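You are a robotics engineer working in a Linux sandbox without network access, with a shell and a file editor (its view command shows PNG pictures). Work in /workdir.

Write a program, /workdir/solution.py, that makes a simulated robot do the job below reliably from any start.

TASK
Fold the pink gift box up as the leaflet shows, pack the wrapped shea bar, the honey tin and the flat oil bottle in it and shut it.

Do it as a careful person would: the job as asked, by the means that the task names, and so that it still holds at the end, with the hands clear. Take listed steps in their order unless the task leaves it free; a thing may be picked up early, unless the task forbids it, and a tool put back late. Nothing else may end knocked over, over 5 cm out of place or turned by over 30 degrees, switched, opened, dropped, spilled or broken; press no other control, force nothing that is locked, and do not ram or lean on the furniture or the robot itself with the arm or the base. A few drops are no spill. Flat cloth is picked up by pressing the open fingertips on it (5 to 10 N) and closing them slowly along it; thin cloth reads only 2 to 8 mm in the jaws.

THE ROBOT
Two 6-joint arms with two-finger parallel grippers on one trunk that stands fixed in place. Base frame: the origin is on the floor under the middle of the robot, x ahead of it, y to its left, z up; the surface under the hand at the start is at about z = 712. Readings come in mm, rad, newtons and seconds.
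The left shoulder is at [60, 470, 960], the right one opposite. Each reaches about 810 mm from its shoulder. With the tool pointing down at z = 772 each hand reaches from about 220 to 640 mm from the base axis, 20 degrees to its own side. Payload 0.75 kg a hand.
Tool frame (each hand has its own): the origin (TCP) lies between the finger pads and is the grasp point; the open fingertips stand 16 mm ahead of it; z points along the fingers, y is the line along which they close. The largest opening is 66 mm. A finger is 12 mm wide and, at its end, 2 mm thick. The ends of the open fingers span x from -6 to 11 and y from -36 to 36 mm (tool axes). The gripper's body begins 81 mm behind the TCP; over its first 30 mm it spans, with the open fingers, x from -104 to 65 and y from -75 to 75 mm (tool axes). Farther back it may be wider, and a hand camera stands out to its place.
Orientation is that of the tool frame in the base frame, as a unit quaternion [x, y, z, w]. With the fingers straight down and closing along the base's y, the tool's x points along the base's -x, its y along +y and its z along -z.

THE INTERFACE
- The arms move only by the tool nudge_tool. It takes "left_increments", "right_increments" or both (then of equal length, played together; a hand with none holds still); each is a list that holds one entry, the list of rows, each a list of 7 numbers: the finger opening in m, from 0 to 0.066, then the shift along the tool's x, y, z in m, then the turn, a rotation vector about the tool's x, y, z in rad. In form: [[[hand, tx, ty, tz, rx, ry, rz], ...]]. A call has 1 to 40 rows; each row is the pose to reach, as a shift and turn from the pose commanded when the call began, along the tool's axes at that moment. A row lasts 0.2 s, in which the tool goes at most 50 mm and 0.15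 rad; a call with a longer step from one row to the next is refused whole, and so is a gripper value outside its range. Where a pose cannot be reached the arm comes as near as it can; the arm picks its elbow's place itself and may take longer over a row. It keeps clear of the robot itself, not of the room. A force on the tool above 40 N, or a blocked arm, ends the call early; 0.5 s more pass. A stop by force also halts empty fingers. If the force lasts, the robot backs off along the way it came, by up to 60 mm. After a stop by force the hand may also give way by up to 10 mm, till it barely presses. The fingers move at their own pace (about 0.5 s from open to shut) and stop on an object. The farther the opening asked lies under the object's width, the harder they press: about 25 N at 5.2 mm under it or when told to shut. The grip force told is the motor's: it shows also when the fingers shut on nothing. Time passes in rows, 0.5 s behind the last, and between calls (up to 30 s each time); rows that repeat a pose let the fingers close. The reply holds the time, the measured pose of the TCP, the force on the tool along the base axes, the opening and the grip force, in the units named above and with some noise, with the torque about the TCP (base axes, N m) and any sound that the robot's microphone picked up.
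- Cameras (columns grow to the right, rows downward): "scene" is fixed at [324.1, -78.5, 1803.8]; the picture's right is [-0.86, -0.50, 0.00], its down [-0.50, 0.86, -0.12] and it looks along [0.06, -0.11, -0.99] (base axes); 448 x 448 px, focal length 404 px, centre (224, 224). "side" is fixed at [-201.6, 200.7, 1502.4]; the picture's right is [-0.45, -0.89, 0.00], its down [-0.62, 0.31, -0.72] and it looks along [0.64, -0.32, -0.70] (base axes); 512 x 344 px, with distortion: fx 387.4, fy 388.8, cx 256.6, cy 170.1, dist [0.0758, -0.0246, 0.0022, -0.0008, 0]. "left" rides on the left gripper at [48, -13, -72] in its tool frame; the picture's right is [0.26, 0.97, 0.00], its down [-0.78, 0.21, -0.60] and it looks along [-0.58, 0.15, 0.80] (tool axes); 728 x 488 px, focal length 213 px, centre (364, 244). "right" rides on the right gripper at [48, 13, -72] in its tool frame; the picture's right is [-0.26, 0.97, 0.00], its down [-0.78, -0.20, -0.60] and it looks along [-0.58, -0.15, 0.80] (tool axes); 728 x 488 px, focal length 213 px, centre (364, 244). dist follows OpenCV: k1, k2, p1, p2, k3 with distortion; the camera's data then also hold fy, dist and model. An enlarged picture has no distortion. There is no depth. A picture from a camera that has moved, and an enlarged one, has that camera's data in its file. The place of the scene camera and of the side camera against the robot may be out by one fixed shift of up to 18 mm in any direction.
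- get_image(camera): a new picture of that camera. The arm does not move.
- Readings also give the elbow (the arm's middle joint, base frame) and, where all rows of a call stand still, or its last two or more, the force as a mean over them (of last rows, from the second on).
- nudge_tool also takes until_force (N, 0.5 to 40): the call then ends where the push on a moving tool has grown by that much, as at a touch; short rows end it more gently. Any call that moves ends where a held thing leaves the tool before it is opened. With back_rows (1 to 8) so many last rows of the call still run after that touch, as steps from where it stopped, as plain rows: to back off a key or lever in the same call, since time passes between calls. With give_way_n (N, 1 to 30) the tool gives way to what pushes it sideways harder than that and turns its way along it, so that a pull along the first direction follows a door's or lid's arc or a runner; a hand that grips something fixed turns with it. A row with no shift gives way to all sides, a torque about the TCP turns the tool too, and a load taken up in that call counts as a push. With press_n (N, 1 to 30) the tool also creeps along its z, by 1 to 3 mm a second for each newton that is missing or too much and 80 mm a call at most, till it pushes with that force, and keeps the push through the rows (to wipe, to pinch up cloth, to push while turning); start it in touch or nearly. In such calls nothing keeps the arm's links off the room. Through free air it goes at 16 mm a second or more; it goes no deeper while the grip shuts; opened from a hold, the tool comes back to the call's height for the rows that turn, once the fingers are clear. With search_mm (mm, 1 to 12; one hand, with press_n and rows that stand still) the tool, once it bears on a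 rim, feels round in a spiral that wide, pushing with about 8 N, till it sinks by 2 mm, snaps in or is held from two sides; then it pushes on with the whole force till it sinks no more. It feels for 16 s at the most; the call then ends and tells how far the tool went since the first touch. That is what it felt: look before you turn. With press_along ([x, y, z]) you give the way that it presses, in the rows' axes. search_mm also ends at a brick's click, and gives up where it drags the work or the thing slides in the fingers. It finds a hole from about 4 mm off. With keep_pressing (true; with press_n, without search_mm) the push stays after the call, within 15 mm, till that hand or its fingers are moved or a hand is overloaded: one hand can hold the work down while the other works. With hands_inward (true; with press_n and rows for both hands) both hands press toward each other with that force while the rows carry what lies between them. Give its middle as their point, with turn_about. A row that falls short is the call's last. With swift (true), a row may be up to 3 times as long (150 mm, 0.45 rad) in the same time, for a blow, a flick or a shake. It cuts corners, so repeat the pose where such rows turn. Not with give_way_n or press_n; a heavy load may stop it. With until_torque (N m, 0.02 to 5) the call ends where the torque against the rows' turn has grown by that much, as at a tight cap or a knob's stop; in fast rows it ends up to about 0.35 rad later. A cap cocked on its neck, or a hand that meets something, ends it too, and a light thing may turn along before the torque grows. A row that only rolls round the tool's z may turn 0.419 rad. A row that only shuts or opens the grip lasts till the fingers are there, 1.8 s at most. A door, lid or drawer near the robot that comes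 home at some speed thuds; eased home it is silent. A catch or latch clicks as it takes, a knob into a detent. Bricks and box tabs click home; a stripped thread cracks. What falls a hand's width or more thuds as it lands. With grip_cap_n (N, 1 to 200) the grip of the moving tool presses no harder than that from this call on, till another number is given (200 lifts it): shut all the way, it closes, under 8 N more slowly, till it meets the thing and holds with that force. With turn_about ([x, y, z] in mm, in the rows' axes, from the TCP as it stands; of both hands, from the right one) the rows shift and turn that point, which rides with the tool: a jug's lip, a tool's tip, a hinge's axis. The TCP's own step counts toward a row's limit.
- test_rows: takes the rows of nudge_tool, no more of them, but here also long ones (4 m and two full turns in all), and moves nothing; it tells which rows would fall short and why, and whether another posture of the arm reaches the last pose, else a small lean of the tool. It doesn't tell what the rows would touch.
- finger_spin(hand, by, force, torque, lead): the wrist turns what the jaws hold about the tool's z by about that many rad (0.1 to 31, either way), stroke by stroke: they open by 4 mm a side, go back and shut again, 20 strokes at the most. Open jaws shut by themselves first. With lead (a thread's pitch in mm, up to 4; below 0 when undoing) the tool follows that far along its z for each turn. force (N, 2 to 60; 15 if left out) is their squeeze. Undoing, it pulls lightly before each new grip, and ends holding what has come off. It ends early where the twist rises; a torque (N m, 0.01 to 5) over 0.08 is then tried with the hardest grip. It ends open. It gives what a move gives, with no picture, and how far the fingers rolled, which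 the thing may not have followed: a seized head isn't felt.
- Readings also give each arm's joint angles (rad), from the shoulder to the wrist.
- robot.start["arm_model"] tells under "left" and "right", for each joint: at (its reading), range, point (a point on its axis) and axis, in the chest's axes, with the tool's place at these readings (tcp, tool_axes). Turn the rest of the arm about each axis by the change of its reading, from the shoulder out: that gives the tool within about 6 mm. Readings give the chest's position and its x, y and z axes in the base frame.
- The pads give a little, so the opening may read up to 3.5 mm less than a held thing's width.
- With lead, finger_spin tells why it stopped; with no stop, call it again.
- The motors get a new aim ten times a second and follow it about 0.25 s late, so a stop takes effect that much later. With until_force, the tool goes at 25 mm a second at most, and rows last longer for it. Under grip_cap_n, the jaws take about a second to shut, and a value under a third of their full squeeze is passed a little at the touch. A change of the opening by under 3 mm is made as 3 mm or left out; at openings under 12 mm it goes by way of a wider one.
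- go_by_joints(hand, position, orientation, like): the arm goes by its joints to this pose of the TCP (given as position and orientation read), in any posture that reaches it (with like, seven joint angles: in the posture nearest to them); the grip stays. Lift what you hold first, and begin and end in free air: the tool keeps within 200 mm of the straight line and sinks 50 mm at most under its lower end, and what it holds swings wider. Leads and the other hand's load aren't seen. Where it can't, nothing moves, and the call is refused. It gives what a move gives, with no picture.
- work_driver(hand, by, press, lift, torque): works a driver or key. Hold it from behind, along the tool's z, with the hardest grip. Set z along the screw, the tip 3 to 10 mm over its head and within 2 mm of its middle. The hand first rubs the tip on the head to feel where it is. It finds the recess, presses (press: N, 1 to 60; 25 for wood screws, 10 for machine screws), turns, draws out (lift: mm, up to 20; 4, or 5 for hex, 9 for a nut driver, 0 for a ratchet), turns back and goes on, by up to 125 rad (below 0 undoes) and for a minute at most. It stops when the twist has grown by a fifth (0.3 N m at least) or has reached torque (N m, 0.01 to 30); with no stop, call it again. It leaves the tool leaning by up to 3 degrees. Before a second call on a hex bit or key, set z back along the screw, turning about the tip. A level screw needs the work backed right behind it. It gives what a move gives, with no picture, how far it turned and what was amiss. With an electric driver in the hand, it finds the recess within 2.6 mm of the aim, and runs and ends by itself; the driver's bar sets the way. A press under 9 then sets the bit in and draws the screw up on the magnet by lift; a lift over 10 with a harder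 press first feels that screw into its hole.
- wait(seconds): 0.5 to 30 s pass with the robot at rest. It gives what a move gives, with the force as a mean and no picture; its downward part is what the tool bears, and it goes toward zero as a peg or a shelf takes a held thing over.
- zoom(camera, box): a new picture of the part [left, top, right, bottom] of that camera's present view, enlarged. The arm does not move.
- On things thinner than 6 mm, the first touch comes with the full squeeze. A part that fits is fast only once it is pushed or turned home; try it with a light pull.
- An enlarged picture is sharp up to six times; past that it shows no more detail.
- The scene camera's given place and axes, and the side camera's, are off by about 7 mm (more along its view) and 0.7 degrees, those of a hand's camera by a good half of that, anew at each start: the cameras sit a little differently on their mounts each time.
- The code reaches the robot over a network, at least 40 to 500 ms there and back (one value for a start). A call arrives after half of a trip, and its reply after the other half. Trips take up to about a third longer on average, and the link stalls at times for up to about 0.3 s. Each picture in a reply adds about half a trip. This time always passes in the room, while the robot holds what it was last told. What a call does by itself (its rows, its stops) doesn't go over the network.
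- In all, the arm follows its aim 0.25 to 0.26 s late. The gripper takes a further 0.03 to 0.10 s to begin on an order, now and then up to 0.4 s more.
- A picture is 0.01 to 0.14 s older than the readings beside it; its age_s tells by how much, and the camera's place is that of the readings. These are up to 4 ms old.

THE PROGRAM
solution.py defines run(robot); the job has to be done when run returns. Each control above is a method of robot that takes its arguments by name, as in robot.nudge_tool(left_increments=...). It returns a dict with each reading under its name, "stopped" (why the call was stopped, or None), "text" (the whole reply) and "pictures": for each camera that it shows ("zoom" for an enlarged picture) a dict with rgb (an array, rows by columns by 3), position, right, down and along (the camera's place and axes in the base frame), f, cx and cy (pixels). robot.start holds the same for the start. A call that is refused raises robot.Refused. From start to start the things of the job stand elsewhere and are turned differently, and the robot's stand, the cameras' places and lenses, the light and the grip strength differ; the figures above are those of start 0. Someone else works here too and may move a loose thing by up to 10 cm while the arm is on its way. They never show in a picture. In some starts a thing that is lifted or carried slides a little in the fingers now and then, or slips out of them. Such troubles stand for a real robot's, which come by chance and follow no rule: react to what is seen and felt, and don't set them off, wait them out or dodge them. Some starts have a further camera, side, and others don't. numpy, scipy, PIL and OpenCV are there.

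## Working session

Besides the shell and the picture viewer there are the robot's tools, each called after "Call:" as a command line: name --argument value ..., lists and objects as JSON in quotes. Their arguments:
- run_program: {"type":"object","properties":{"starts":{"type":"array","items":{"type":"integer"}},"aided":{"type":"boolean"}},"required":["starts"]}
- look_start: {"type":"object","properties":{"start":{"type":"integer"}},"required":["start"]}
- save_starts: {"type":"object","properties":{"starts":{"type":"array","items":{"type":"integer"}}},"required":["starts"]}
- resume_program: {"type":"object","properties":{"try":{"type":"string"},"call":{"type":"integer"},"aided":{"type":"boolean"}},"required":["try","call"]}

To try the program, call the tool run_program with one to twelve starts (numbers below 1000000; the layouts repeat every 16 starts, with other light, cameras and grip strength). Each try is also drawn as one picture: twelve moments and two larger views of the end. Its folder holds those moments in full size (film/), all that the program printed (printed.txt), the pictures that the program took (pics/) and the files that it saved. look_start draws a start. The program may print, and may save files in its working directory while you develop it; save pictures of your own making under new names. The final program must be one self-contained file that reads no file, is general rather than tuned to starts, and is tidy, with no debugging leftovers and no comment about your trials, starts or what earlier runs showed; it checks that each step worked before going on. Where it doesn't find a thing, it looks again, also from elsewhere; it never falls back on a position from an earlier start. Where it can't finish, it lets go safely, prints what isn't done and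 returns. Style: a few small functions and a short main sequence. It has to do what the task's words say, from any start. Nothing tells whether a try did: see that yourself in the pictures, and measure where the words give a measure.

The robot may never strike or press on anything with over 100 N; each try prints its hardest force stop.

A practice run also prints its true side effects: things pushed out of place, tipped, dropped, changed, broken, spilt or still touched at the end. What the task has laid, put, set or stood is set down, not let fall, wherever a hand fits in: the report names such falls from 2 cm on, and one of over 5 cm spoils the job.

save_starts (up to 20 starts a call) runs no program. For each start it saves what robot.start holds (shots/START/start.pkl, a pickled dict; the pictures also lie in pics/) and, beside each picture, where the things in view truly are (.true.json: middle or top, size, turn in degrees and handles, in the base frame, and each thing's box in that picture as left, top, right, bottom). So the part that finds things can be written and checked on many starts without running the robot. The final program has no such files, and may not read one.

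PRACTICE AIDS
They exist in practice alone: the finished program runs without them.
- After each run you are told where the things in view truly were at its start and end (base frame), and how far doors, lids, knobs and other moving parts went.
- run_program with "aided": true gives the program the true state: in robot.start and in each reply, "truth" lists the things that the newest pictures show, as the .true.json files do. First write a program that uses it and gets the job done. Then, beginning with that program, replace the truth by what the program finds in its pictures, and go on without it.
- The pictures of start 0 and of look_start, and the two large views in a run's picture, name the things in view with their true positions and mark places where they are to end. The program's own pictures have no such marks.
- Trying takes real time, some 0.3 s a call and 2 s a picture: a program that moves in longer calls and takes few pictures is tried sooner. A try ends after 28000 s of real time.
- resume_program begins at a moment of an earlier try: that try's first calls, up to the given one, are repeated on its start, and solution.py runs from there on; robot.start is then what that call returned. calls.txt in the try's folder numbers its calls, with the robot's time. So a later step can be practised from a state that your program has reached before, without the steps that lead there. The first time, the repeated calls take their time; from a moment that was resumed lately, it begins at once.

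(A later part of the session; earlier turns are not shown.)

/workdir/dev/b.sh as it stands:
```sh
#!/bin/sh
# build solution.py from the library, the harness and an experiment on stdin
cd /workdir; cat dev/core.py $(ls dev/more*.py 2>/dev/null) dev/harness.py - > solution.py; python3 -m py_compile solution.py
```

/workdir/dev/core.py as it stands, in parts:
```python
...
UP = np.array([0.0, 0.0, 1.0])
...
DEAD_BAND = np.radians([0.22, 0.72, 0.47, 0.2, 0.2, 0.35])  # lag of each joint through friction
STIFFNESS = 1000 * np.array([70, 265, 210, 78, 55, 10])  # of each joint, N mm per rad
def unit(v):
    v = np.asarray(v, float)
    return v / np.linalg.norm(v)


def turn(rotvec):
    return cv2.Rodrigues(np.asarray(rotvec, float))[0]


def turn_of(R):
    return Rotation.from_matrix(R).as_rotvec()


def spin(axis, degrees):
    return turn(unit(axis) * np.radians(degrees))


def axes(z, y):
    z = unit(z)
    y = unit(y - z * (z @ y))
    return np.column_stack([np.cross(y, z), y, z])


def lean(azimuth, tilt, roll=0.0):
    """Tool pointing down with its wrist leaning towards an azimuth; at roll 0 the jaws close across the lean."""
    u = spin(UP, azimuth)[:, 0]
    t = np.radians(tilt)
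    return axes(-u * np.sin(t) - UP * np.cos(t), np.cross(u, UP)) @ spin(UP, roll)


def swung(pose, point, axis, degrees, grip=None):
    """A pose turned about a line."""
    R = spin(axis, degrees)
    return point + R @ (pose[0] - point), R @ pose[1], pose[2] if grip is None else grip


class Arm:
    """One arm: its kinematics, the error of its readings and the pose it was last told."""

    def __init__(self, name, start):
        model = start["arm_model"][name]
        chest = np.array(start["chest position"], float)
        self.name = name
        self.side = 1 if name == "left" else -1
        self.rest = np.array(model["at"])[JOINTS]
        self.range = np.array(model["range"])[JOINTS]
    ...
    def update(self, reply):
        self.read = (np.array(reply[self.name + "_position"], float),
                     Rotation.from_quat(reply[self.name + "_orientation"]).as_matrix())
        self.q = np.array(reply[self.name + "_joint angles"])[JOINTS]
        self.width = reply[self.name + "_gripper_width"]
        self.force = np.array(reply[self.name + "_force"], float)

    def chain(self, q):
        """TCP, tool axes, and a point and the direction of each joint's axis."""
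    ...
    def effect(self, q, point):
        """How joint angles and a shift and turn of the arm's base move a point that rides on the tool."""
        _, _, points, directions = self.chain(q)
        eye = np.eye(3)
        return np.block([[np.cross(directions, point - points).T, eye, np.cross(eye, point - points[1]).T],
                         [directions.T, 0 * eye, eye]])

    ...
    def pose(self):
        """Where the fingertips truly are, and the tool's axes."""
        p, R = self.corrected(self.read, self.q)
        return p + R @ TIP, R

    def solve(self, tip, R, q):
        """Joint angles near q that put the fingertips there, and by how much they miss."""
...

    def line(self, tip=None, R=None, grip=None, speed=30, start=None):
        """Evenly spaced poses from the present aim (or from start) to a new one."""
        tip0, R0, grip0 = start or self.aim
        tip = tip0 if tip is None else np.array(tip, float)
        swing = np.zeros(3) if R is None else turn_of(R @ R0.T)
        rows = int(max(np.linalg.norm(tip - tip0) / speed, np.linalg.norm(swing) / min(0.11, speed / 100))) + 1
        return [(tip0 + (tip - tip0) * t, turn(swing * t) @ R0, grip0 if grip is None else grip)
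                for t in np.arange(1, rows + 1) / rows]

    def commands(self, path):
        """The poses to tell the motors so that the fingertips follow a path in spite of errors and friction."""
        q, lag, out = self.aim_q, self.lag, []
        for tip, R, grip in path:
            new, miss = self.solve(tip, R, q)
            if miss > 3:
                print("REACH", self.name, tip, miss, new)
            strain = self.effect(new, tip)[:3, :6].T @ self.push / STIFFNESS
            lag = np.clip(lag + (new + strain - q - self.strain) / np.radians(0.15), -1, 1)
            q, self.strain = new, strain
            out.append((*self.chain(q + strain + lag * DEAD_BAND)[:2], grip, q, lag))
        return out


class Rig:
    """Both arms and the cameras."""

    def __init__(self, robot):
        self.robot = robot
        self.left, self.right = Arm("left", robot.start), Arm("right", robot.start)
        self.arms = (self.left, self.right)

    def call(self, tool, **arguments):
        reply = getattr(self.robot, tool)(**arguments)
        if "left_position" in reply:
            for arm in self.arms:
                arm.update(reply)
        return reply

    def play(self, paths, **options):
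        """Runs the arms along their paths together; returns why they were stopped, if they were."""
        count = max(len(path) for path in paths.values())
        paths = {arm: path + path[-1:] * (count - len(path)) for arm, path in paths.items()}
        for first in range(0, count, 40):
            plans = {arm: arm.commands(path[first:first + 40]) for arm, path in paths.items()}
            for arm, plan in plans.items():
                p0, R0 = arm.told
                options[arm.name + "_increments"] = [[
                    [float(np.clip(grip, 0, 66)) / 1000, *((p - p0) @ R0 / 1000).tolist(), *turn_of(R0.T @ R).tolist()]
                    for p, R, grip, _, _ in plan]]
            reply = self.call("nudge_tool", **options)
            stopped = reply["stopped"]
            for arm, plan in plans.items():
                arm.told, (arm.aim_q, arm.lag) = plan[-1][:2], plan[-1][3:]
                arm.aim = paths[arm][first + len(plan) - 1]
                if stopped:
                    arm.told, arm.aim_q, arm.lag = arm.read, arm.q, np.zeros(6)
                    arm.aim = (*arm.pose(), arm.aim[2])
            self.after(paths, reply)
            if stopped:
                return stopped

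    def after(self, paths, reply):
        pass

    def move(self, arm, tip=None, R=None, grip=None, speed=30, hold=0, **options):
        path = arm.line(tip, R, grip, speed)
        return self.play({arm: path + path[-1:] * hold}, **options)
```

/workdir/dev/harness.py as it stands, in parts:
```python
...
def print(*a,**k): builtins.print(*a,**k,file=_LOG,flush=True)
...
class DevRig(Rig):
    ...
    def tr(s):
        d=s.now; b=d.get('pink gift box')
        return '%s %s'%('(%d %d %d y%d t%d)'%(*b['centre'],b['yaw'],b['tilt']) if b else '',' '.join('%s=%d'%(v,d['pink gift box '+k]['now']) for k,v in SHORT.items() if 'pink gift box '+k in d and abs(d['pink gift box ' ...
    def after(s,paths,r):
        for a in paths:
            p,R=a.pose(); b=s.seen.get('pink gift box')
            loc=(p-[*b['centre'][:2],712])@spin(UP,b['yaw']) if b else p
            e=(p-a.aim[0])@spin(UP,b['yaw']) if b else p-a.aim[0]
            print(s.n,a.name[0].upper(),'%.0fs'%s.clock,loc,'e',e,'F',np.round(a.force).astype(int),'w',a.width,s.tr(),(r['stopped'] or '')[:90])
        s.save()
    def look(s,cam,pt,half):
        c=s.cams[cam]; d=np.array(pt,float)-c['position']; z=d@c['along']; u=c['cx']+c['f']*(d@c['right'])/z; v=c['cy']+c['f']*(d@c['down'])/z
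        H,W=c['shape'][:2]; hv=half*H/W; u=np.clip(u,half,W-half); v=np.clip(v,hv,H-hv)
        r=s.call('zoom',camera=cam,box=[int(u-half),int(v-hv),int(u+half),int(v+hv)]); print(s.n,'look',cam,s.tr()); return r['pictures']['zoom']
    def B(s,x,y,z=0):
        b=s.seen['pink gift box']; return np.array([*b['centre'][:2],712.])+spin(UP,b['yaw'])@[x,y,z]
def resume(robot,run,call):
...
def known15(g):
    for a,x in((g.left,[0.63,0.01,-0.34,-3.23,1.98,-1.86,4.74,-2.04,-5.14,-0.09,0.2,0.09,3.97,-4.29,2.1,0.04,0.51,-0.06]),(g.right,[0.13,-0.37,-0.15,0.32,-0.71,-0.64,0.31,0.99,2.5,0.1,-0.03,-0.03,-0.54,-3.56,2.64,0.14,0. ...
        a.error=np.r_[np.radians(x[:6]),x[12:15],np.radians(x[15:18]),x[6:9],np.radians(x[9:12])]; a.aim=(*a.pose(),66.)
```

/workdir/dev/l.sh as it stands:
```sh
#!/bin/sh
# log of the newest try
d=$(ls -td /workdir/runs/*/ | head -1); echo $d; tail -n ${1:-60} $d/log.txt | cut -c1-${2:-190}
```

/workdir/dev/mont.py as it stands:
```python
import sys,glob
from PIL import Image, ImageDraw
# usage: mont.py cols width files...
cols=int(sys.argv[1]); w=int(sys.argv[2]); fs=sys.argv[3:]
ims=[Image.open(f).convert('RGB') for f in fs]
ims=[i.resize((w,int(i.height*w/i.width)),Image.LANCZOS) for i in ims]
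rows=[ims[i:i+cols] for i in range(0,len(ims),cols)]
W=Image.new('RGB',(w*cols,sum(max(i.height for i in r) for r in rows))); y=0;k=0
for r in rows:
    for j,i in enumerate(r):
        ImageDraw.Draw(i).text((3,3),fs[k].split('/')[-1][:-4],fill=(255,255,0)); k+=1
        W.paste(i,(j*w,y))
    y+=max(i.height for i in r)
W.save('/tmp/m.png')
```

```bash
cd /workdir; python3 - <<'E'
import re
s=open('dev/core.py').read()
s=s.replace("""        self.force = np.array(reply[self.name + "_force"], float)
""","""        self.squeeze = reply[self.name + "_gripper_force"]
        self.force = np.array(reply[self.name + "_force"], float)
""")
open('dev/core.py','w').write(s)
s=open('dev/harness.py').read()
s=s.replace("'w',a.width,","'w',a.width,'%.0fN'%a.squeeze,")
open('dev/harness.py','w').write(s)
E
dev/b.sh <<'E'
def run(robot):
    g=DevRig(robot); known15(g); L,R=g.arms; B=g.B
    g.move(L,[300,330,950])
    g.look('scene',[380,-90,713],70)
    for press,cap,along in((12,5,0),(15,10,0),(20,15,0),(15,10,15)):
        print('variant',press,cap,along)
        ey=unit(B(0,1)-B(0,0)); ex=unit(B(1,0)-B(0,0))
        RR=spin(ey,2.5)@lean(-92,along); z=1.5+8.5*np.sin(np.radians(along))
        g.move(R,B(106,20,40),RR,66)
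        g.move(R,B(106,20,8))
        g.move(R,B(106,20,z),speed=4)
        R.push=-press*.4*UP; g.move(R,hold=2)
        g.move(R,grip=0,hold=5,grip_cap_n=cap)
        R.push=-press*UP
        a0=R.aim; p,Rn=R.pose(); s=np.sign(Rn[:,1]@ex); piv=a0[0]-s*Rn[:,1]*R.width/2
        for deg in(4,8,12,16,22,30,40):
            g.play({R:[swung(a0,piv,-ey,deg,0)]*2})
            rs=g.now['pink gift box right side']['now']
            if rs<deg/3: break
        R.push=0*UP
        g.move(R,grip=66,hold=2); g.move(R,R.aim[0]+30*UP)
        g.look('scene',[380,-90,713],70)
        if g.now['pink gift box right side']['now']>4: break
E
```

```text
(no output)
```

Call:
run_program --starts '[15]' --aided true

```text
start 15: the program crashed; ended at 53 s after 26 calls; force stops 0; side effects: kit box is still touched; kit box right side is still touched; picture: runs/014_start15/film.png
truly, at the start (base frame, mm): pink gift box middle [432.0, -93.0, 713.0], turned 178.0 degrees; wrapped shea bar middle [586.0, 116.0, 722.0], turned -154.0 degrees; pink gift box inside top [432.0, -94.0, 715.0], turned 178.0 degrees; honey tin middle [274.0, 125.0, 722.0], turned -2.0 degrees; flat oil bottle middle [470.0, 131.0, 721.0], turned 162.0 degrees; pink gift box right side middle [321.0, -88.0, 713.0], turned to 0.0 degrees (shut 90.0, open 0.0); pink gift box right front ear middle [325.0, 9.0, 713.0], turned to -0.0 degrees (shut 90.0, open 0.0); pink gift box right back ear middle [317.0, -183.0, 713.0], turned to 0.0 degrees (shut 90.0, open 0.0); pink gift box front wall middle [436.0, 3.0, 713.0], turned to -0.0 degrees (shut 90.0, open 0.0); pink gift box back wall middle [428.0, -188.0, 713.0], turned to -0.0 degrees (shut 90.0, open 0.0); pink gift box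 wall top middle [437.0, 30.0, 713.0], turned to -0.0 degrees (shut 90.0, open 0.0); pink gift box inner wall middle [438.0, 57.0, 713.0], turned to 0.0 degrees (shut 90.0, open 0.0); pink gift box right lid wing middle [324.0, -278.0, 713.0], turned to 0.0 degrees (shut 90.0, open 0.0); pink gift box left side middle [542.0, -97.0, 713.0], turned to 0.0 degrees (shut 90.0, open 0.0); blue dish middle [396.0, 270.0, 719.0], turned 0.0 degrees; pink gift box lid middle [424.0, -279.0, 713.0], turned to -0.0 degrees (shut 90.0, open 0.0)
truly, at the end (base frame, mm): pink gift box middle [429.0, -86.0, 713.0], turned 178.0 degrees; wrapped shea bar middle [586.0, 116.0, 722.0], turned -154.0 degrees; pink gift box inside top [429.0, -88.0, 715.0], turned 178.0 degrees; honey tin middle [274.0, 125.0, 722.0], turned -2.0 degrees; flat oil bottle middle [470.0, 131.0, 721.0], turned 162.0 degrees; pink gift box right side middle [324.0, -83.0, 728.0], turned to 38.5 degrees (shut 90.0, open 0.0); pink gift box right back ear middle [321.0, -178.0, 728.0], turned to 0.1 degrees (shut 90.0, open 0.0); pink gift box right front ear middle [327.0, 14.0, 728.0], turned to -0.0 degrees (shut 90.0, open 0.0); pink gift box back wall middle [426.0, -182.0, 713.0], turned to 0.2 degrees (shut 90.0, open 0.0); pink gift box front wall middle [433.0, 9.0, 714.0], turned to 0.2 degrees (shut 90.0, open 0.0); pink gift box wall top middle [434.0, 37.0, 714.0], turned to -0.0 degrees (shut 90.0, open 0.0); pink gift box right lid wing middle [323.0, -272.0, 714.0], turned to 0.1 degrees (shut 90.0, open 0.0); pink gift box inner wall middle [435.0, 64.0, 714.0], turned to -0.0 degrees (shut 90.0, open 0.0); pink gift box lid middle [423.0, -273.0, 714.0], turned to -0.1 degrees (shut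 90.0, open 0.0); pink gift box left side middle [540.0, -90.0, 714.0], turned to 0.1 degrees (shut 90.0, open 0.0); pink gift box left back ear middle [537.0, -185.0, 714.0], turned to 0.3 degrees (shut 90.0, open 0.0)
truly, parts that move: pink gift box right side turns from 90 (shut) to 0 (open) degrees: 0 at the start, 0 to 38.5 on the way, 38.5 at the end; pink gift box right front ear turns from 90 (shut) to 0 (open) degrees: -0 at the start, -0 to -0 on the way, -0 at the end; pink gift box right back ear turns from 90 (shut) to 0 (open) degrees: 0 at the start, 0 to 0.1 on the way, 0.1 at the end; pink gift box front wall turns from 90 (shut) to 0 (open) degrees: -0 at the start, -0 to 0.3 on the way, 0.2 at the end; pink gift box back wall turns from 90 (shut) to 0 (open) degrees: -0 at the start, -0 to 0.2 on the way, 0.2 at the end; pink gift box wall top turns from 90 (shut) to 0 (open) degrees: -0 at the start, -0 to -0 on the way, -0 at the end; pink gift box inner wall turns from 90 (shut) to 0 (open) degrees: 0 at the start, 0 to 0 on the way, -0 at the end; pink gift box right lid wing turns from 90 (shut) to 0 (open) degrees: 0 at the start, 0 to 0.1 on the way, 0.1 at the end
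Traceback (most recent call last):
  File "solution.py", line 267, in run
    g.play({R:[swung(a0,piv,-ey,deg,0)]*2})
    ~~~~~~^^^^^^^^^^^^^^^^^^^^^^^^^^^^^^^^^
  File "solution.py", line 178, in play
    reply = self.call("nudge_tool", **options)
  File "solution.py", line 208, in call
    r=Rig.call(s,tool,**k); s.n+=1
  File "solution.py", line 161, in call
    reply = getattr(self.robot, tool)(**arguments)
Refused: row 1 steps farther than a row can; nothing moved
```

```bash
cd /workdir; dev/l.sh 80
```

```text
/workdir/runs/014_start15/
1 L 2s [ 145.6 -417.2  239.3] e [-1.1  0.9  1.3] F [ 1 -2  1] w 65.9 0N (432 -93 713 y178 t0)  
2 look scene (432 -93 713 y178 t0) 
variant 12 5 0
3 R 7s [106.3  20.6  39.3] e [ 0.3  0.6 -0.7] F [0 1 0] w 65.9 0N (432 -93 713 y178 t0)  
4 R 8s [106.7  21.6   7.6] e [ 0.7  1.6 -0.4] F [-2 -3  1] w 65.9 0N (432 -93 713 y178 t0)  
5 R 10s [105.6  20.3   3.6] e [-0.4  0.3  2.1] F [-4 -7  9] w 65.9 0N (432 -93 713 y178 t0)  
6 R 11s [105.5  20.3   3.6] e [-0.5  0.3  2.1] F [-2 -3 16] w 65.9 0N (432 -93 713 y178 t0)  
7 R 18s [103.8  20.8   3.7] e [ 1.9 -0.1  2.2] F [-2 -4 14] w 59.3 6N (428 -92 713 y178 t0)  
8 R 20s [104.5  20.4   5.7] e [ 1.6 -0.5  2.1] F [-6 -7 21] w 59.3 6N (429 -92 713 y178 t0) RS=5 
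9 R 21s [104.   20.7   7.7] e [ 1.1 -0.2  2. ] F [-4 -6 21] w 58.9 5N (429 -92 713 y178 t0) RS=9 
10 R 22s [103.7  20.4   9.5] e [ 1.1 -0.5  1.8] F [-6 -7 22] w 58.5 4N (429 -92 713 y178 t0) RS=15 
11 R 24s [95.5 20.9 10.1] e [-4.6 -0.9  0.4] F [ 0 -3 14] w 42.1 0N (427 -91 713 y178 t0) RS=2 
12 R 26s [106.   20.1  13.2] e [ 1.  -4.9  3.5] F [-2  0  1] w 65.9 0N (432 -88 713 y178 t0) RS=2 
13 R 28s [105.   24.7  37.9] e [ 0.  -0.3 -1.8] F [ 2  3 -2] w 65.9 0N (432 -88 713 y178 t0) RS=2 
14 look scene (432 -88 713 y178 t0) RS=2
variant 15 10 0
15 R 30s [105.5  19.9  39.6] e [-0.5 -0.1 -0.4] F [ 2  3 -2] w 65.9 0N (432 -88 713 y178 t0) RS=2 
16 R 32s [105.6  21.5   7.9] e [-0.4  1.5 -0.1] F [-1 -2  1] w 65.9 0N (432 -88 713 y178 t0) RS=2 
17 R 33s [104.2  19.5   3.9] e [-1.8 -0.5  2.4] F [-3 -6  7] w 65.9 0N (432 -88 713 y178 t0) RS=2 
18 R 34s [104.1  19.6   3.9] e [-1.9 -0.4  2.4] F [ 2  1 15] w 65.9 0N (432 -88 713 y178 t0) RS=2 
19 R 42s [104.9  20.5   3.6] e [ 2.  -0.4  2.1] F [-2 -2 16] w 56.9 8N (429 -87 713 y178 t0) RS=2 
20 R 43s [104.6  20.1   5.8] e [ 1.6 -0.7  2.3] F [-5 -4 20] w 56.9 10N (429 -87 713 y178 t0) RS=7 
21 R 45s [104.5  20.1   7.5] e [ 1.6 -0.8  2. ] F [-6 -6 23] w 56.6 9N (429 -87 713 y178 t0) RS=11 
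22 R 46s [103.9  20.1   9.6] e [ 1.3 -0.8  2.2] F [-5 -6 21] w 56.6 8N (429 -87 713 y178 t0) RS=16 
23 R 48s [103.3  20.1  11.7] e [ 1.1 -0.8  2.3] F [-7 -7 23] w 56.2 9N (429 -87 713 y178 t0) RS=22 
24 R 50s [102.2  19.9  14.4] e [ 0.8 -1.   2.2] F [-6 -8 25] w 55.4 10N (429 -87 713 y178 t0) RS=29 
25 R 52s [100.   19.6  17.7] e [ 0.2 -1.3  1.9] F [-5 -7 23] w 54.2 8N (429 -87 713 y178 t0) RS=38 
```

```bash
cd /workdir; grep -h TEXT runs/*/log.txt runs/*/printed.txt | sed 's/[0-9.]\+/N/g' | sort | uniq -c | sort -rn | cut -c1-600 | head -20; head -c 1500 runs/014_start15/calls.txt
```

```text
      8    TEXT ['stops so far: N, the hardest at N N']
      4    TEXT ['taken']
      2    TEXT ["right hand would fall short: row N, N, N, N, N (row N: the arm would meet the robot's body; short by N mm and N rad; no clear posture reaches the last pose from here)"]
      1    TEXT ['every row is in reach']
      1    TEXT ["right hand would fall short: row N, N, N, N, N, N, N, N, N, N (row N: the arm would meet the robot's body; short by N mm and N rad; no clear posture reaches the last pose from here)"]
      1    TEXT ["right hand would fall short: row N, N, N, N, N, N (row N: the arm would meet the robot's body; short by N mm and N rad; no clear posture reaches the last pose from here)"]
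      1    TEXT ["right hand would fall short: row N, N, N, N, N (row N: the arm would meet the robot's body; short by N mm and N rad; no clear posture reaches the last pose from here; it does with the tool turned by [-N, N, N] rad about the base axes)"]
1 2.1 s nudge_tool
2 2.6 s zoom
3 6.6 s nudge_tool
4 8.1 s nudge_tool
5 9.5 s nudge_tool
6 11.1 s nudge_tool
7 18.1 s nudge_tool
8 19.5 s nudge_tool
9 21.0 s nudge_tool
10 22.4 s nudge_tool
11 24.5 s nudge_tool
12 26.1 s nudge_tool
13 27.7 s nudge_tool
14 28.2 s zoom
15 30.2 s nudge_tool
16 31.6 s nudge_tool
17 33.0 s nudge_tool
18 34.5 s nudge_tool
19 41.5 s nudge_tool
20 43.4 s nudge_tool
21 44.9 s nudge_tool
22 46.3 s nudge_tool
23 48.2 s nudge_tool
24 50.0 s nudge_tool
25 51.9 s nudge_tool
```

```bash
cd /workdir; python3 - <<'E'
s=open('dev/core.py').read()
old=s[s.index("    def commands(self, path):"):s.index("class Rig:")]
print(old)
E
grep -il "short" runs/*/printed.txt runs/*/log.txt; grep -h -i "short" runs/*/printed.txt runs/*/log.txt | cut -c1-700 | head -5
```

```text
    def commands(self, path):
        """The poses to tell the motors so that the fingertips follow a path in spite of errors and friction."""
        q, lag, out = self.aim_q, self.lag, []
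        for tip, R, grip in path:
            new, miss = self.solve(tip, R, q)
            if miss > 3:
                print("REACH", self.name, tip, miss, new)
            strain = self.effect(new, tip)[:3, :6].T @ self.push / STIFFNESS
            lag = np.clip(lag + (new + strain - q - self.strain) / np.radians(0.15), -1, 1)
            q, self.strain = new, strain
            out.append((*self.chain(q + strain + lag * DEAD_BAND)[:2], grip, q, lag))
        return out



runs/009_start15/log.txt
   TEXT ["right hand would fall short: row 11, 12, 13, 14, 15, 16, 17, 18, 19, 20 (row 11: the arm would meet the robot's body; short by 9.0 mm and 0.0 rad; no clear posture reaches the last pose from here)"]
   TEXT ["right hand would fall short: row 15, 16, 17, 18, 19, 20 (row 15: the arm would meet the robot's body; short by 13.0 mm and 0.0 rad; no clear posture reaches the last pose from here)"]
   TEXT ["right hand would fall short: row 16, 17, 18, 19, 20 (row 16: the arm would meet the robot's body; short by 13.0 mm and 0.0 rad; no clear posture reaches the last pose from here)"]
   TEXT ["right hand would fall short: row 16, 17, 18, 19, 20 (row 16: the arm would meet the robot's body; short by 4.0 mm and 0.0 rad; no clear posture reaches the last pose from here)"]
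   TEXT ["right hand would fall short: row 9, 10, 11, 12, 13 (row 9: the arm would meet the robot's body; short by 11.0 mm and 0.0 rad; no clear posture reaches the last pose from here; it does with the tool turned by [-0.122, 0.209, 0.087] rad about the base axes)"]
```

```bash
cd /workdir; python3 - <<'E'
s=open('dev/core.py').read()
old=s[s.index("    def play(self, paths, **options):"):s.index("    def after(self, paths, reply):")]
new='''    def play(self, paths, **options):
        """Runs the arms along their paths together; returns why they were stopped, if they were."""
        count = max(len(path) for path in paths.values())
        plans = {arm: arm.commands(path + path[-1:] * (count - len(path))) for arm, path in paths.items()}
        rows = {arm: [arm.told] for arm in paths}
        for step in range(count):
            parts = max(rows_between(rows[arm][-1], plans[arm][step], 48, 0.145) for arm in paths)
            for arm in paths:
                rows[arm] += between(rows[arm][-1], plans[arm][step], parts)
        for first in range(1, max(map(len, rows.values())), 40):
            for arm in paths:
                p0, R0 = arm.told[:2]
                options[arm.name + "_increments"] = [[
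                    [float(np.clip(grip, 0, 66)) / 1000, *((p - p0) @ R0 / 1000).tolist(), *turn_of(R0.T @ R).tolist()]
                    for p, R, grip in rows[arm][first:first + 40]]]
            reply = self.call("nudge_tool", **options)
            for arm in paths:
                arm.told, arm.aim = rows[arm][:first + 40][-1], paths[arm][-1]
                if reply["stopped"]:
                    arm.rest_here()
            self.after(paths, reply)
            if reply["stopped"]:
                return reply["stopped"]

'''
s=s.replace(old,new)
old=s[s.index("    def line(self, tip=None"):s.index("class Rig:")]
new='''    def rest_here(self):
        """Takes the pose that is read as the one that was told."""
        self.told, self.aim_q, self.lag, self.strain = self.read, self.q, np.zeros(6), np.zeros(6)
        self.aim = (*self.pose(), self.aim[2])

    def line(self, tip=None, R=None, grip=None, speed=30, start=None):
        """Evenly spaced poses from the present aim (or from start) to a new one."""
        start = start or self.aim
        end = [old if new is None else new for old, new in zip(start, (tip, R, grip))]
        return between(start, end, rows_between(start, end, speed, min(0.11, speed / 100)))

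    def commands(self, path):
        """The poses to tell the motors so that the fingertips follow a path in spite of errors and friction."""
        out = []
        for tip, R, grip in path:
            q, miss = self.solve(tip, R, self.aim_q)
            if miss > 3:
                print("REACH", self.name, tip, miss, q)
            strain = self.effect(q, tip)[:3, :6].T @ self.push / STIFFNESS
            self.lag = np.clip(self.lag + (q + strain - self.aim_q - self.strain) / np.radians(0.15), -1, 1)
            self.aim_q, self.strain = q, strain
            out.append((*self.chain(q + strain + self.lag * DEAD_BAND)[:2], grip))
        return out


'''
s=s.replace(old,new)
s=s.replace('''class Arm:
''','''def rows_between(a, b, shift, angle):
    """How many steps of at most that shift and angle lead from one pose to another."""
    return int(max(np.linalg.norm(b[0] - a[0]) / shift, np.linalg.norm(turn_of(b[1] @ a[1].T)) / angle)) + 1


def between(a, b, steps):
    """Evenly spaced poses after a, up to b."""
    swing = turn_of(b[1] @ a[1].T)
    return [(a[0] + (b[0] - a[0]) * t, turn(swing * t) @ a[1], b[2]) for t in np.arange(1, steps + 1) / steps]


class Arm:
''')
open('dev/core.py','w').write(s)
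E
dev/b.sh <<'E'
def run(robot):
    g=resume(robot,'014_start15',25); L,R=g.arms; B=g.B
    ey=unit(B(0,1)-B(0,0)); ex=unit(B(1,0)-B(0,0))
    a0=R.aim; p,Rn=R.pose(); s=np.sign(Rn[:,1]@ex); piv=a0[0]-s*Rn[:,1]*R.width/2
    for deg in(8,16):
        g.play({R:[swung(a0,piv,-ey,deg,0)]*2})
    g.look('scene',[380,-90,713],70); g.call('get_image',camera='right')
    R.push=-5*UP
    g.move(R,grip=66,hold=2)
    g.move(R,hold=2)
    R.push=0*UP
    g.move(R,R.aim[0]+30*UP)
    g.look('scene',[380,-90,713],70)
    for i in range(2): g.call('wait',seconds=10); print(g.tr(),g.now['pink gift box right side']['now'])
    g.call('get_image',camera='side')
E
```

```text
(no output)
```

Call:
resume_program --try "014_start15" --call 25 --aided true

```text
start 15: the program ran to its end; ended at 85 s after 11 calls; force stops 0; side effects: none; picture: runs/015_start15/film.png
truly, at the start (base frame, mm): pink gift box middle [432.0, -93.0, 713.0], turned 178.0 degrees; wrapped shea bar middle [586.0, 116.0, 722.0], turned -154.0 degrees; pink gift box inside top [432.0, -94.0, 715.0], turned 178.0 degrees; honey tin middle [274.0, 125.0, 722.0], turned -2.0 degrees; flat oil bottle middle [470.0, 131.0, 721.0], turned 162.0 degrees; pink gift box right side middle [321.0, -88.0, 713.0], turned to 0.0 degrees (shut 90.0, open 0.0); pink gift box right front ear middle [325.0, 9.0, 713.0], turned to -0.0 degrees (shut 90.0, open 0.0); pink gift box right back ear middle [317.0, -183.0, 713.0], turned to 0.0 degrees (shut 90.0, open 0.0); pink gift box front wall middle [436.0, 3.0, 713.0], turned to -0.0 degrees (shut 90.0, open 0.0); pink gift box back wall middle [428.0, -188.0, 713.0], turned to -0.0 degrees (shut 90.0, open 0.0); pink gift box wall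 top middle [437.0, 30.0, 713.0], turned to -0.0 degrees (shut 90.0, open 0.0); pink gift box inner wall middle [438.0, 57.0, 713.0], turned to 0.0 degrees (shut 90.0, open 0.0); pink gift box right lid wing middle [324.0, -278.0, 713.0], turned to 0.0 degrees (shut 90.0, open 0.0); pink gift box left side middle [542.0, -97.0, 713.0], turned to 0.0 degrees (shut 90.0, open 0.0); blue dish middle [396.0, 270.0, 719.0], turned 0.0 degrees; pink gift box lid middle [424.0, -279.0, 713.0], turned to -0.0 degrees (shut 90.0, open 0.0)
truly, at the end (base frame, mm): pink gift box middle [440.0, -84.0, 713.0], turned 177.0 degrees; wrapped shea bar middle [586.0, 116.0, 722.0], turned -154.0 degrees; pink gift box inside top [440.0, -85.0, 715.0], turned 177.0 degrees; honey tin middle [274.0, 125.0, 722.0], turned -2.0 degrees; flat oil bottle middle [470.0, 131.0, 721.0], turned 162.0 degrees; pink gift box right side middle [331.0, -78.0, 723.0], turned to 23.6 degrees (shut 90.0, open 0.0); pink gift box right back ear middle [326.0, -173.0, 723.0], turned to 0.1 degrees (shut 90.0, open 0.0); pink gift box right front ear middle [337.0, 19.0, 723.0], turned to -0.0 degrees (shut 90.0, open 0.0); pink gift box back wall middle [435.0, -179.0, 714.0], turned to 0.1 degrees (shut 90.0, open 0.0); pink gift box front wall middle [445.0, 12.0, 714.0], turned to 0.8 degrees (shut 90.0, open 0.0); pink gift box right lid wing middle [330.0, -267.0, 714.0], turned to 0.1 degrees (shut 90.0, open 0.0); pink gift box wall top middle [447.0, 39.0, 714.0], turned to -0.0 degrees (shut 90.0, open 0.0); pink gift box lid middle [430.0, -270.0, 714.0], turned to -0.1 degrees (shut 90.0, open 0.0); pink gift box inner wall middle [448.0, 66.0, 715.0], turned to -0.1 degrees (shut 90.0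, open 0.0); pink gift box left side middle [550.0, -90.0, 714.0], turned to 0.1 degrees (shut 90.0, open 0.0); pink gift box left back ear middle [545.0, -185.0, 714.0], turned to 0.3 degrees (shut 90.0, open 0.0)
truly, parts that move: pink gift box right side turns from 90 (shut) to 0 (open) degrees: 0 at the start, 0 to 49.6 on the way, 23.6 at the end; pink gift box right front ear turns from 90 (shut) to 0 (open) degrees: -0 at the start, -0 to -0 on the way, -0 at the end; pink gift box right back ear turns from 90 (shut) to 0 (open) degrees: 0 at the start, 0 to 0.1 on the way, 0.1 at the end; pink gift box front wall turns from 90 (shut) to 0 (open) degrees: -0 at the start, -0 to 1 on the way, 0.8 at the end; pink gift box back wall turns from 90 (shut) to 0 (open) degrees: -0 at the start, -0 to 0.2 on the way, 0.1 at the end; pink gift box wall top turns from 90 (shut) to 0 (open) degrees: -0 at the start, -0 to -0 on the way, -0 at the end; pink gift box inner wall turns from 90 (shut) to 0 (open) degrees: 0 at the start, -0.1 to 0 on the way, -0.1 at the end; pink gift box right lid wing turns from 90 (shut) to 0 (open) degrees: 0 at the start, 0 to 0.1 on the way, 0.1 at the end
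```

```bash
cd /workdir; dev/l.sh 80
```

```text
/workdir/runs/015_start15/
26 R 54s [100.3  20.1  20.7] e [ 1.5 -1.8  1.6] F [-6 -7 23] w 50.7 8N (430 -86 713 y178 t0) RS=46 
27 R 56s [102.2  20.1  21.8] e [ 5.2 -3.6 -0.2] F [-9 -7 23] w 44.5 8N (431 -86 713 y177 t0) RS=49 
28 look scene (431 -86 713 y178 t0) RS=49
30 R 59s [109.9  19.9  28.4] e [ 5.1 -7.1  6.4] F [-5 -2  8] w 64.4 0N (439 -83 713 y177 t0) RS=23 FW=1 
31 R 60s [109.6  19.8  28.6] e [ 4.8 -7.3  6.5] F [-4 -1  7] w 64.4 0N (439 -83 713 y177 t0) RS=23 FW=1 
32 R 62s [107.3  25.3  49.4] e [ 1.4 -0.9 -2.7] F [ 4  4 -3] w 65.5 0N (440 -84 713 y177 t0) RS=23 FW=0 
33 look scene (440 -84 713 y177 t0) RS=23 FW=0
(440 -84 713 y177 t0) RS=23 FW=0 23.6
(440 -84 713 y177 t0) RS=23 FW=0 23.6
```

```bash
cd /workdir; ls runs/015_start15/pics; python3 dev/mont.py 2 600 $(ls runs/015_start15/pics/*.png | grep -v 000_)
```

```text
036_zoom.json
036_zoom.png
037_right.json
037_right.png
042_zoom.json
042_zoom.png
047_side.json
047_side.png
```

View /tmp/m.png

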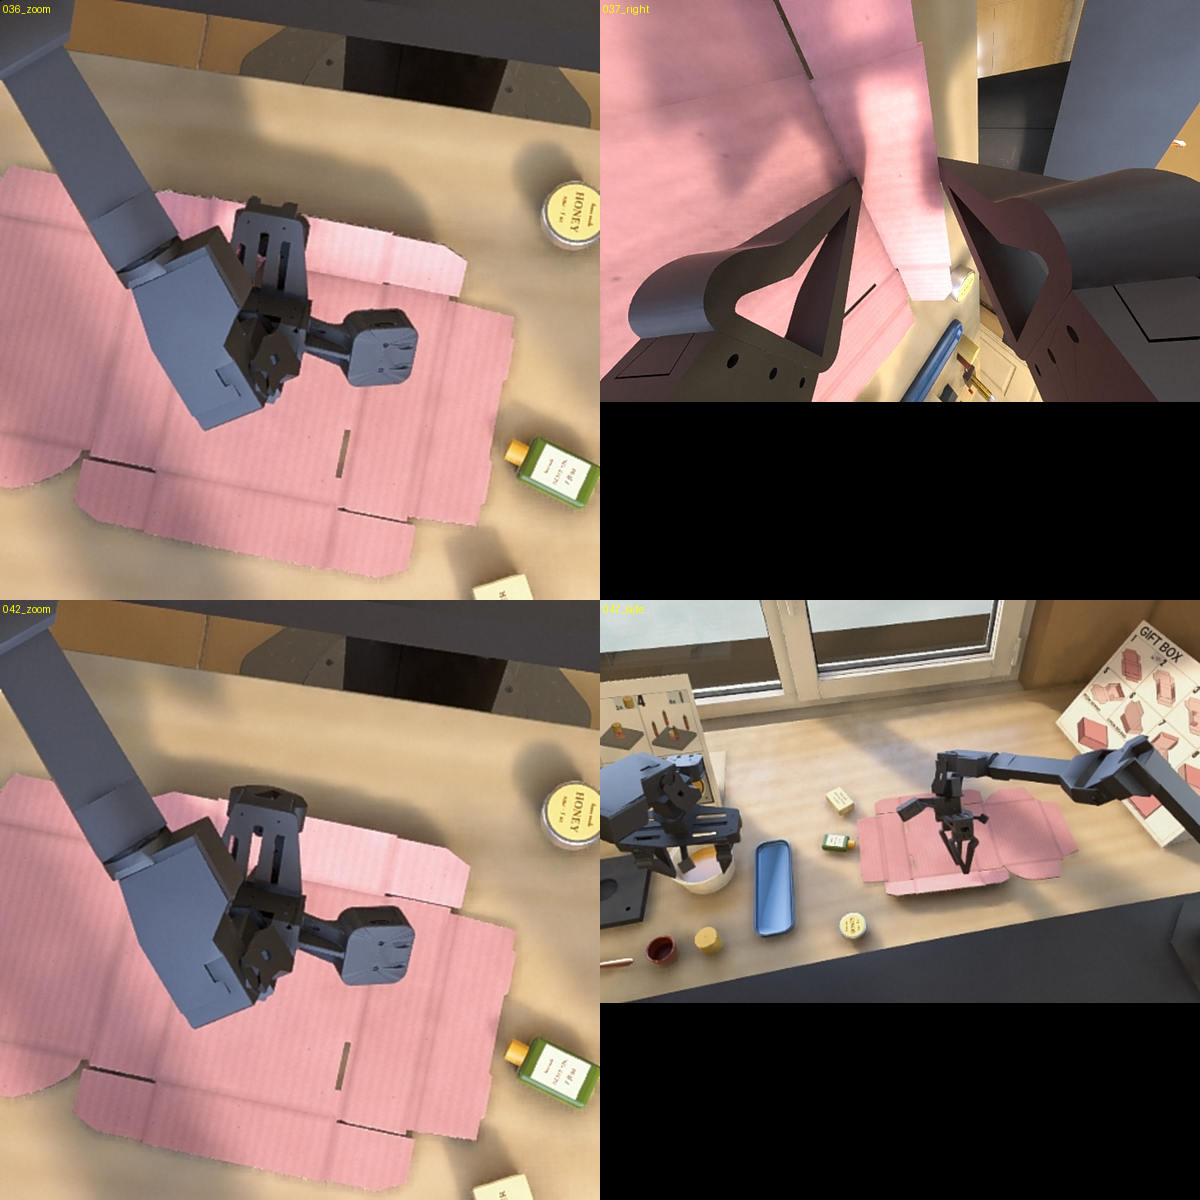

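```bash
cd /workdir; dev/b.sh <<'E'
def run(robot):
    g=resume(robot,'015_start15',33); L,R=g.arms; B=g.B
    ey=unit(B(0,1)-B(0,0)); ex=unit(B(1,0)-B(0,0))
    def at(phi,r,w,off=0):
        d=spin(-ey,phi)@ex; n=spin(-ey,phi)@UP
        return B(86.5,10,1.5)+r*d+off*n, axes(-d,-n*np.sign(R.aim[1][:,1]@ex)), w
    g.move(R,B(115,10,70),lean(-92,0),66)
    g.move(R,*at(50,60,40,5))
    g.move(R,*at(50,30,40,0),speed=10)
    g.call('get_image',camera='right')
    g.move(R,*at(50,15,20,0),speed=10)
    g.move(R,grip=0,hold=2,grip_cap_n=15)
    g.call('get_image',camera='right')
    now=50
    for top,back in((70,50),(90,60),(110,75),(125,85),(135,90)):
        g.play({R:[at(a,15,0) for a in np.arange(now,top+1,5)]+[at(top,15,0)]})
        g.play({R:[at(a,15,0) for a in np.arange(top,back-1,-5)]})
        g.move(R,grip=30,hold=2)
        g.move(R,grip=0,hold=2); now=back
    g.move(R,grip=30,hold=2)
    g.move(R,R.aim[0]+60*UP)
    g.call('get_image',camera='side')
E
```

```text
(no output)
```

Call:
resume_program --try "015_start15" --call 33 --aided true

```text
start 15: the program ran to its end; ended at 135 s after 30 calls; force stops 0; side effects: none; picture: runs/016_start15/film.png
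truly, at the start (base frame, mm): pink gift box middle [432.0, -93.0, 713.0], turned 178.0 degrees; wrapped shea bar middle [586.0, 116.0, 722.0], turned -154.0 degrees; pink gift box inside top [432.0, -94.0, 715.0], turned 178.0 degrees; honey tin middle [274.0, 125.0, 722.0], turned -2.0 degrees; flat oil bottle middle [470.0, 131.0, 721.0], turned 162.0 degrees; pink gift box right side middle [321.0, -88.0, 713.0], turned to 0.0 degrees (shut 90.0, open 0.0); pink gift box right front ear middle [325.0, 9.0, 713.0], turned to -0.0 degrees (shut 90.0, open 0.0); pink gift box right back ear middle [317.0, -183.0, 713.0], turned to 0.0 degrees (shut 90.0, open 0.0); pink gift box front wall middle [436.0, 3.0, 713.0], turned to -0.0 degrees (shut 90.0, open 0.0); pink gift box back wall middle [428.0, -188.0, 713.0], turned to -0.0 degrees (shut 90.0, open 0.0); pink gift box wall top middle [437.0, 30.0, 713.0], turned to -0.0 degrees (shut 90.0, open 0.0); pink gift box inner wall middle [438.0, 57.0, 713.0], turned to 0.0 degrees (shut 90.0, open 0.0); pink gift box right lid wing middle [324.0, -278.0, 713.0], turned to 0.0 degrees (shut 90.0, open 0.0); pink gift box left side middle [542.0, -97.0, 713.0], turned to 0.0 degrees (shut 90.0, open 0.0); blue dish middle [396.0, 270.0, 719.0], turned 0.0 degrees; pink gift box lid middle [424.0, -279.0, 713.0], turned to -0.0 degrees (shut 90.0, open 0.0)
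truly, at the end (base frame, mm): pink gift box middle [713.0, -146.0, 714.0], turned 168.0 degrees; wrapped shea bar middle [586.0, 116.0, 722.0], turned -154.0 degrees; pink gift box inside top [713.0, -147.0, 715.0], turned 168.0 degrees; honey tin middle [274.0, 125.0, 722.0], turned -2.0 degrees; flat oil bottle middle [470.0, 131.0, 721.0], turned 162.0 degrees; pink gift box right side middle [606.0, -122.0, 722.0], turned to 20.5 degrees (shut 90.0, open 0.0); pink gift box right back ear middle [586.0, -215.0, 722.0], turned to 0.0 degrees (shut 90.0, open 0.0); pink gift box right front ear middle [628.0, -27.0, 722.0], turned to -0.1 degrees (shut 90.0, open 0.0); pink gift box back wall middle [692.0, -239.0, 714.0], turned to -0.0 degrees (shut 90.0, open 0.0); pink gift box right lid wing middle [575.0, -309.0, 714.0], turned to 1.0 degrees (shut 90.0, open 0.0); pink gift box front wall middle [734.0, -52.0, 714.0], turned to 0.0 degrees (shut 90.0, open 0.0); pink gift box lid middle [673.0, -328.0, 714.0], turned to 0.0 degrees (shut 90.0, open 0.0); pink gift box wall top middle [740.0, -26.0, 714.0], turned to 0.0 degrees (shut 90.0, open 0.0); beeswax candle middle [296.0, 385.0, 732.0], turned 0.0 degrees; pink gift box inner wall middle [745.0, 1.0, 714.0], turned to -0.0 degrees (shut 90.0, open 0.0); pink gift box left side middle [821.0, -170.0, 714.0], turned to 0.1 degrees (shut 90.0, open 0.0)
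truly, parts that move: pink gift box right side turns from 90 (shut) to 0 (open) degrees: 0 at the start, 0 to 49.6 on the way, 20.5 at the end; pink gift box right front ear turns from 90 (shut) to 0 (open) degrees: -0 at the start, -0.1 to -0 on the way, -0.1 at the end; pink gift box right back ear turns from 90 (shut) to 0 (open) degrees: 0 at the start, 0 to 0.1 on the way, 0 at the end; pink gift box front wall turns from 90 (shut) to 0 (open) degrees: -0 at the start, -0 to 1 on the way, 0 at the end; pink gift box back wall turns from 90 (shut) to 0 (open) degrees: -0 at the start, -0.2 to 2.3 on the way, -0 at the end; pink gift box wall top turns from 90 (shut) to 0 (open) degrees: -0 at the start, -0 to -0 on the way, 0 at the end; pink gift box inner wall turns from 90 (shut) to 0 (open) degrees: 0 at the start, -0.1 to 0 on the way, -0 at the end; pink gift box right lid wing turns from 90 (shut) to 0 (open) degrees: 0 at the start, 0 to 1 on the way, 1 at the end
```

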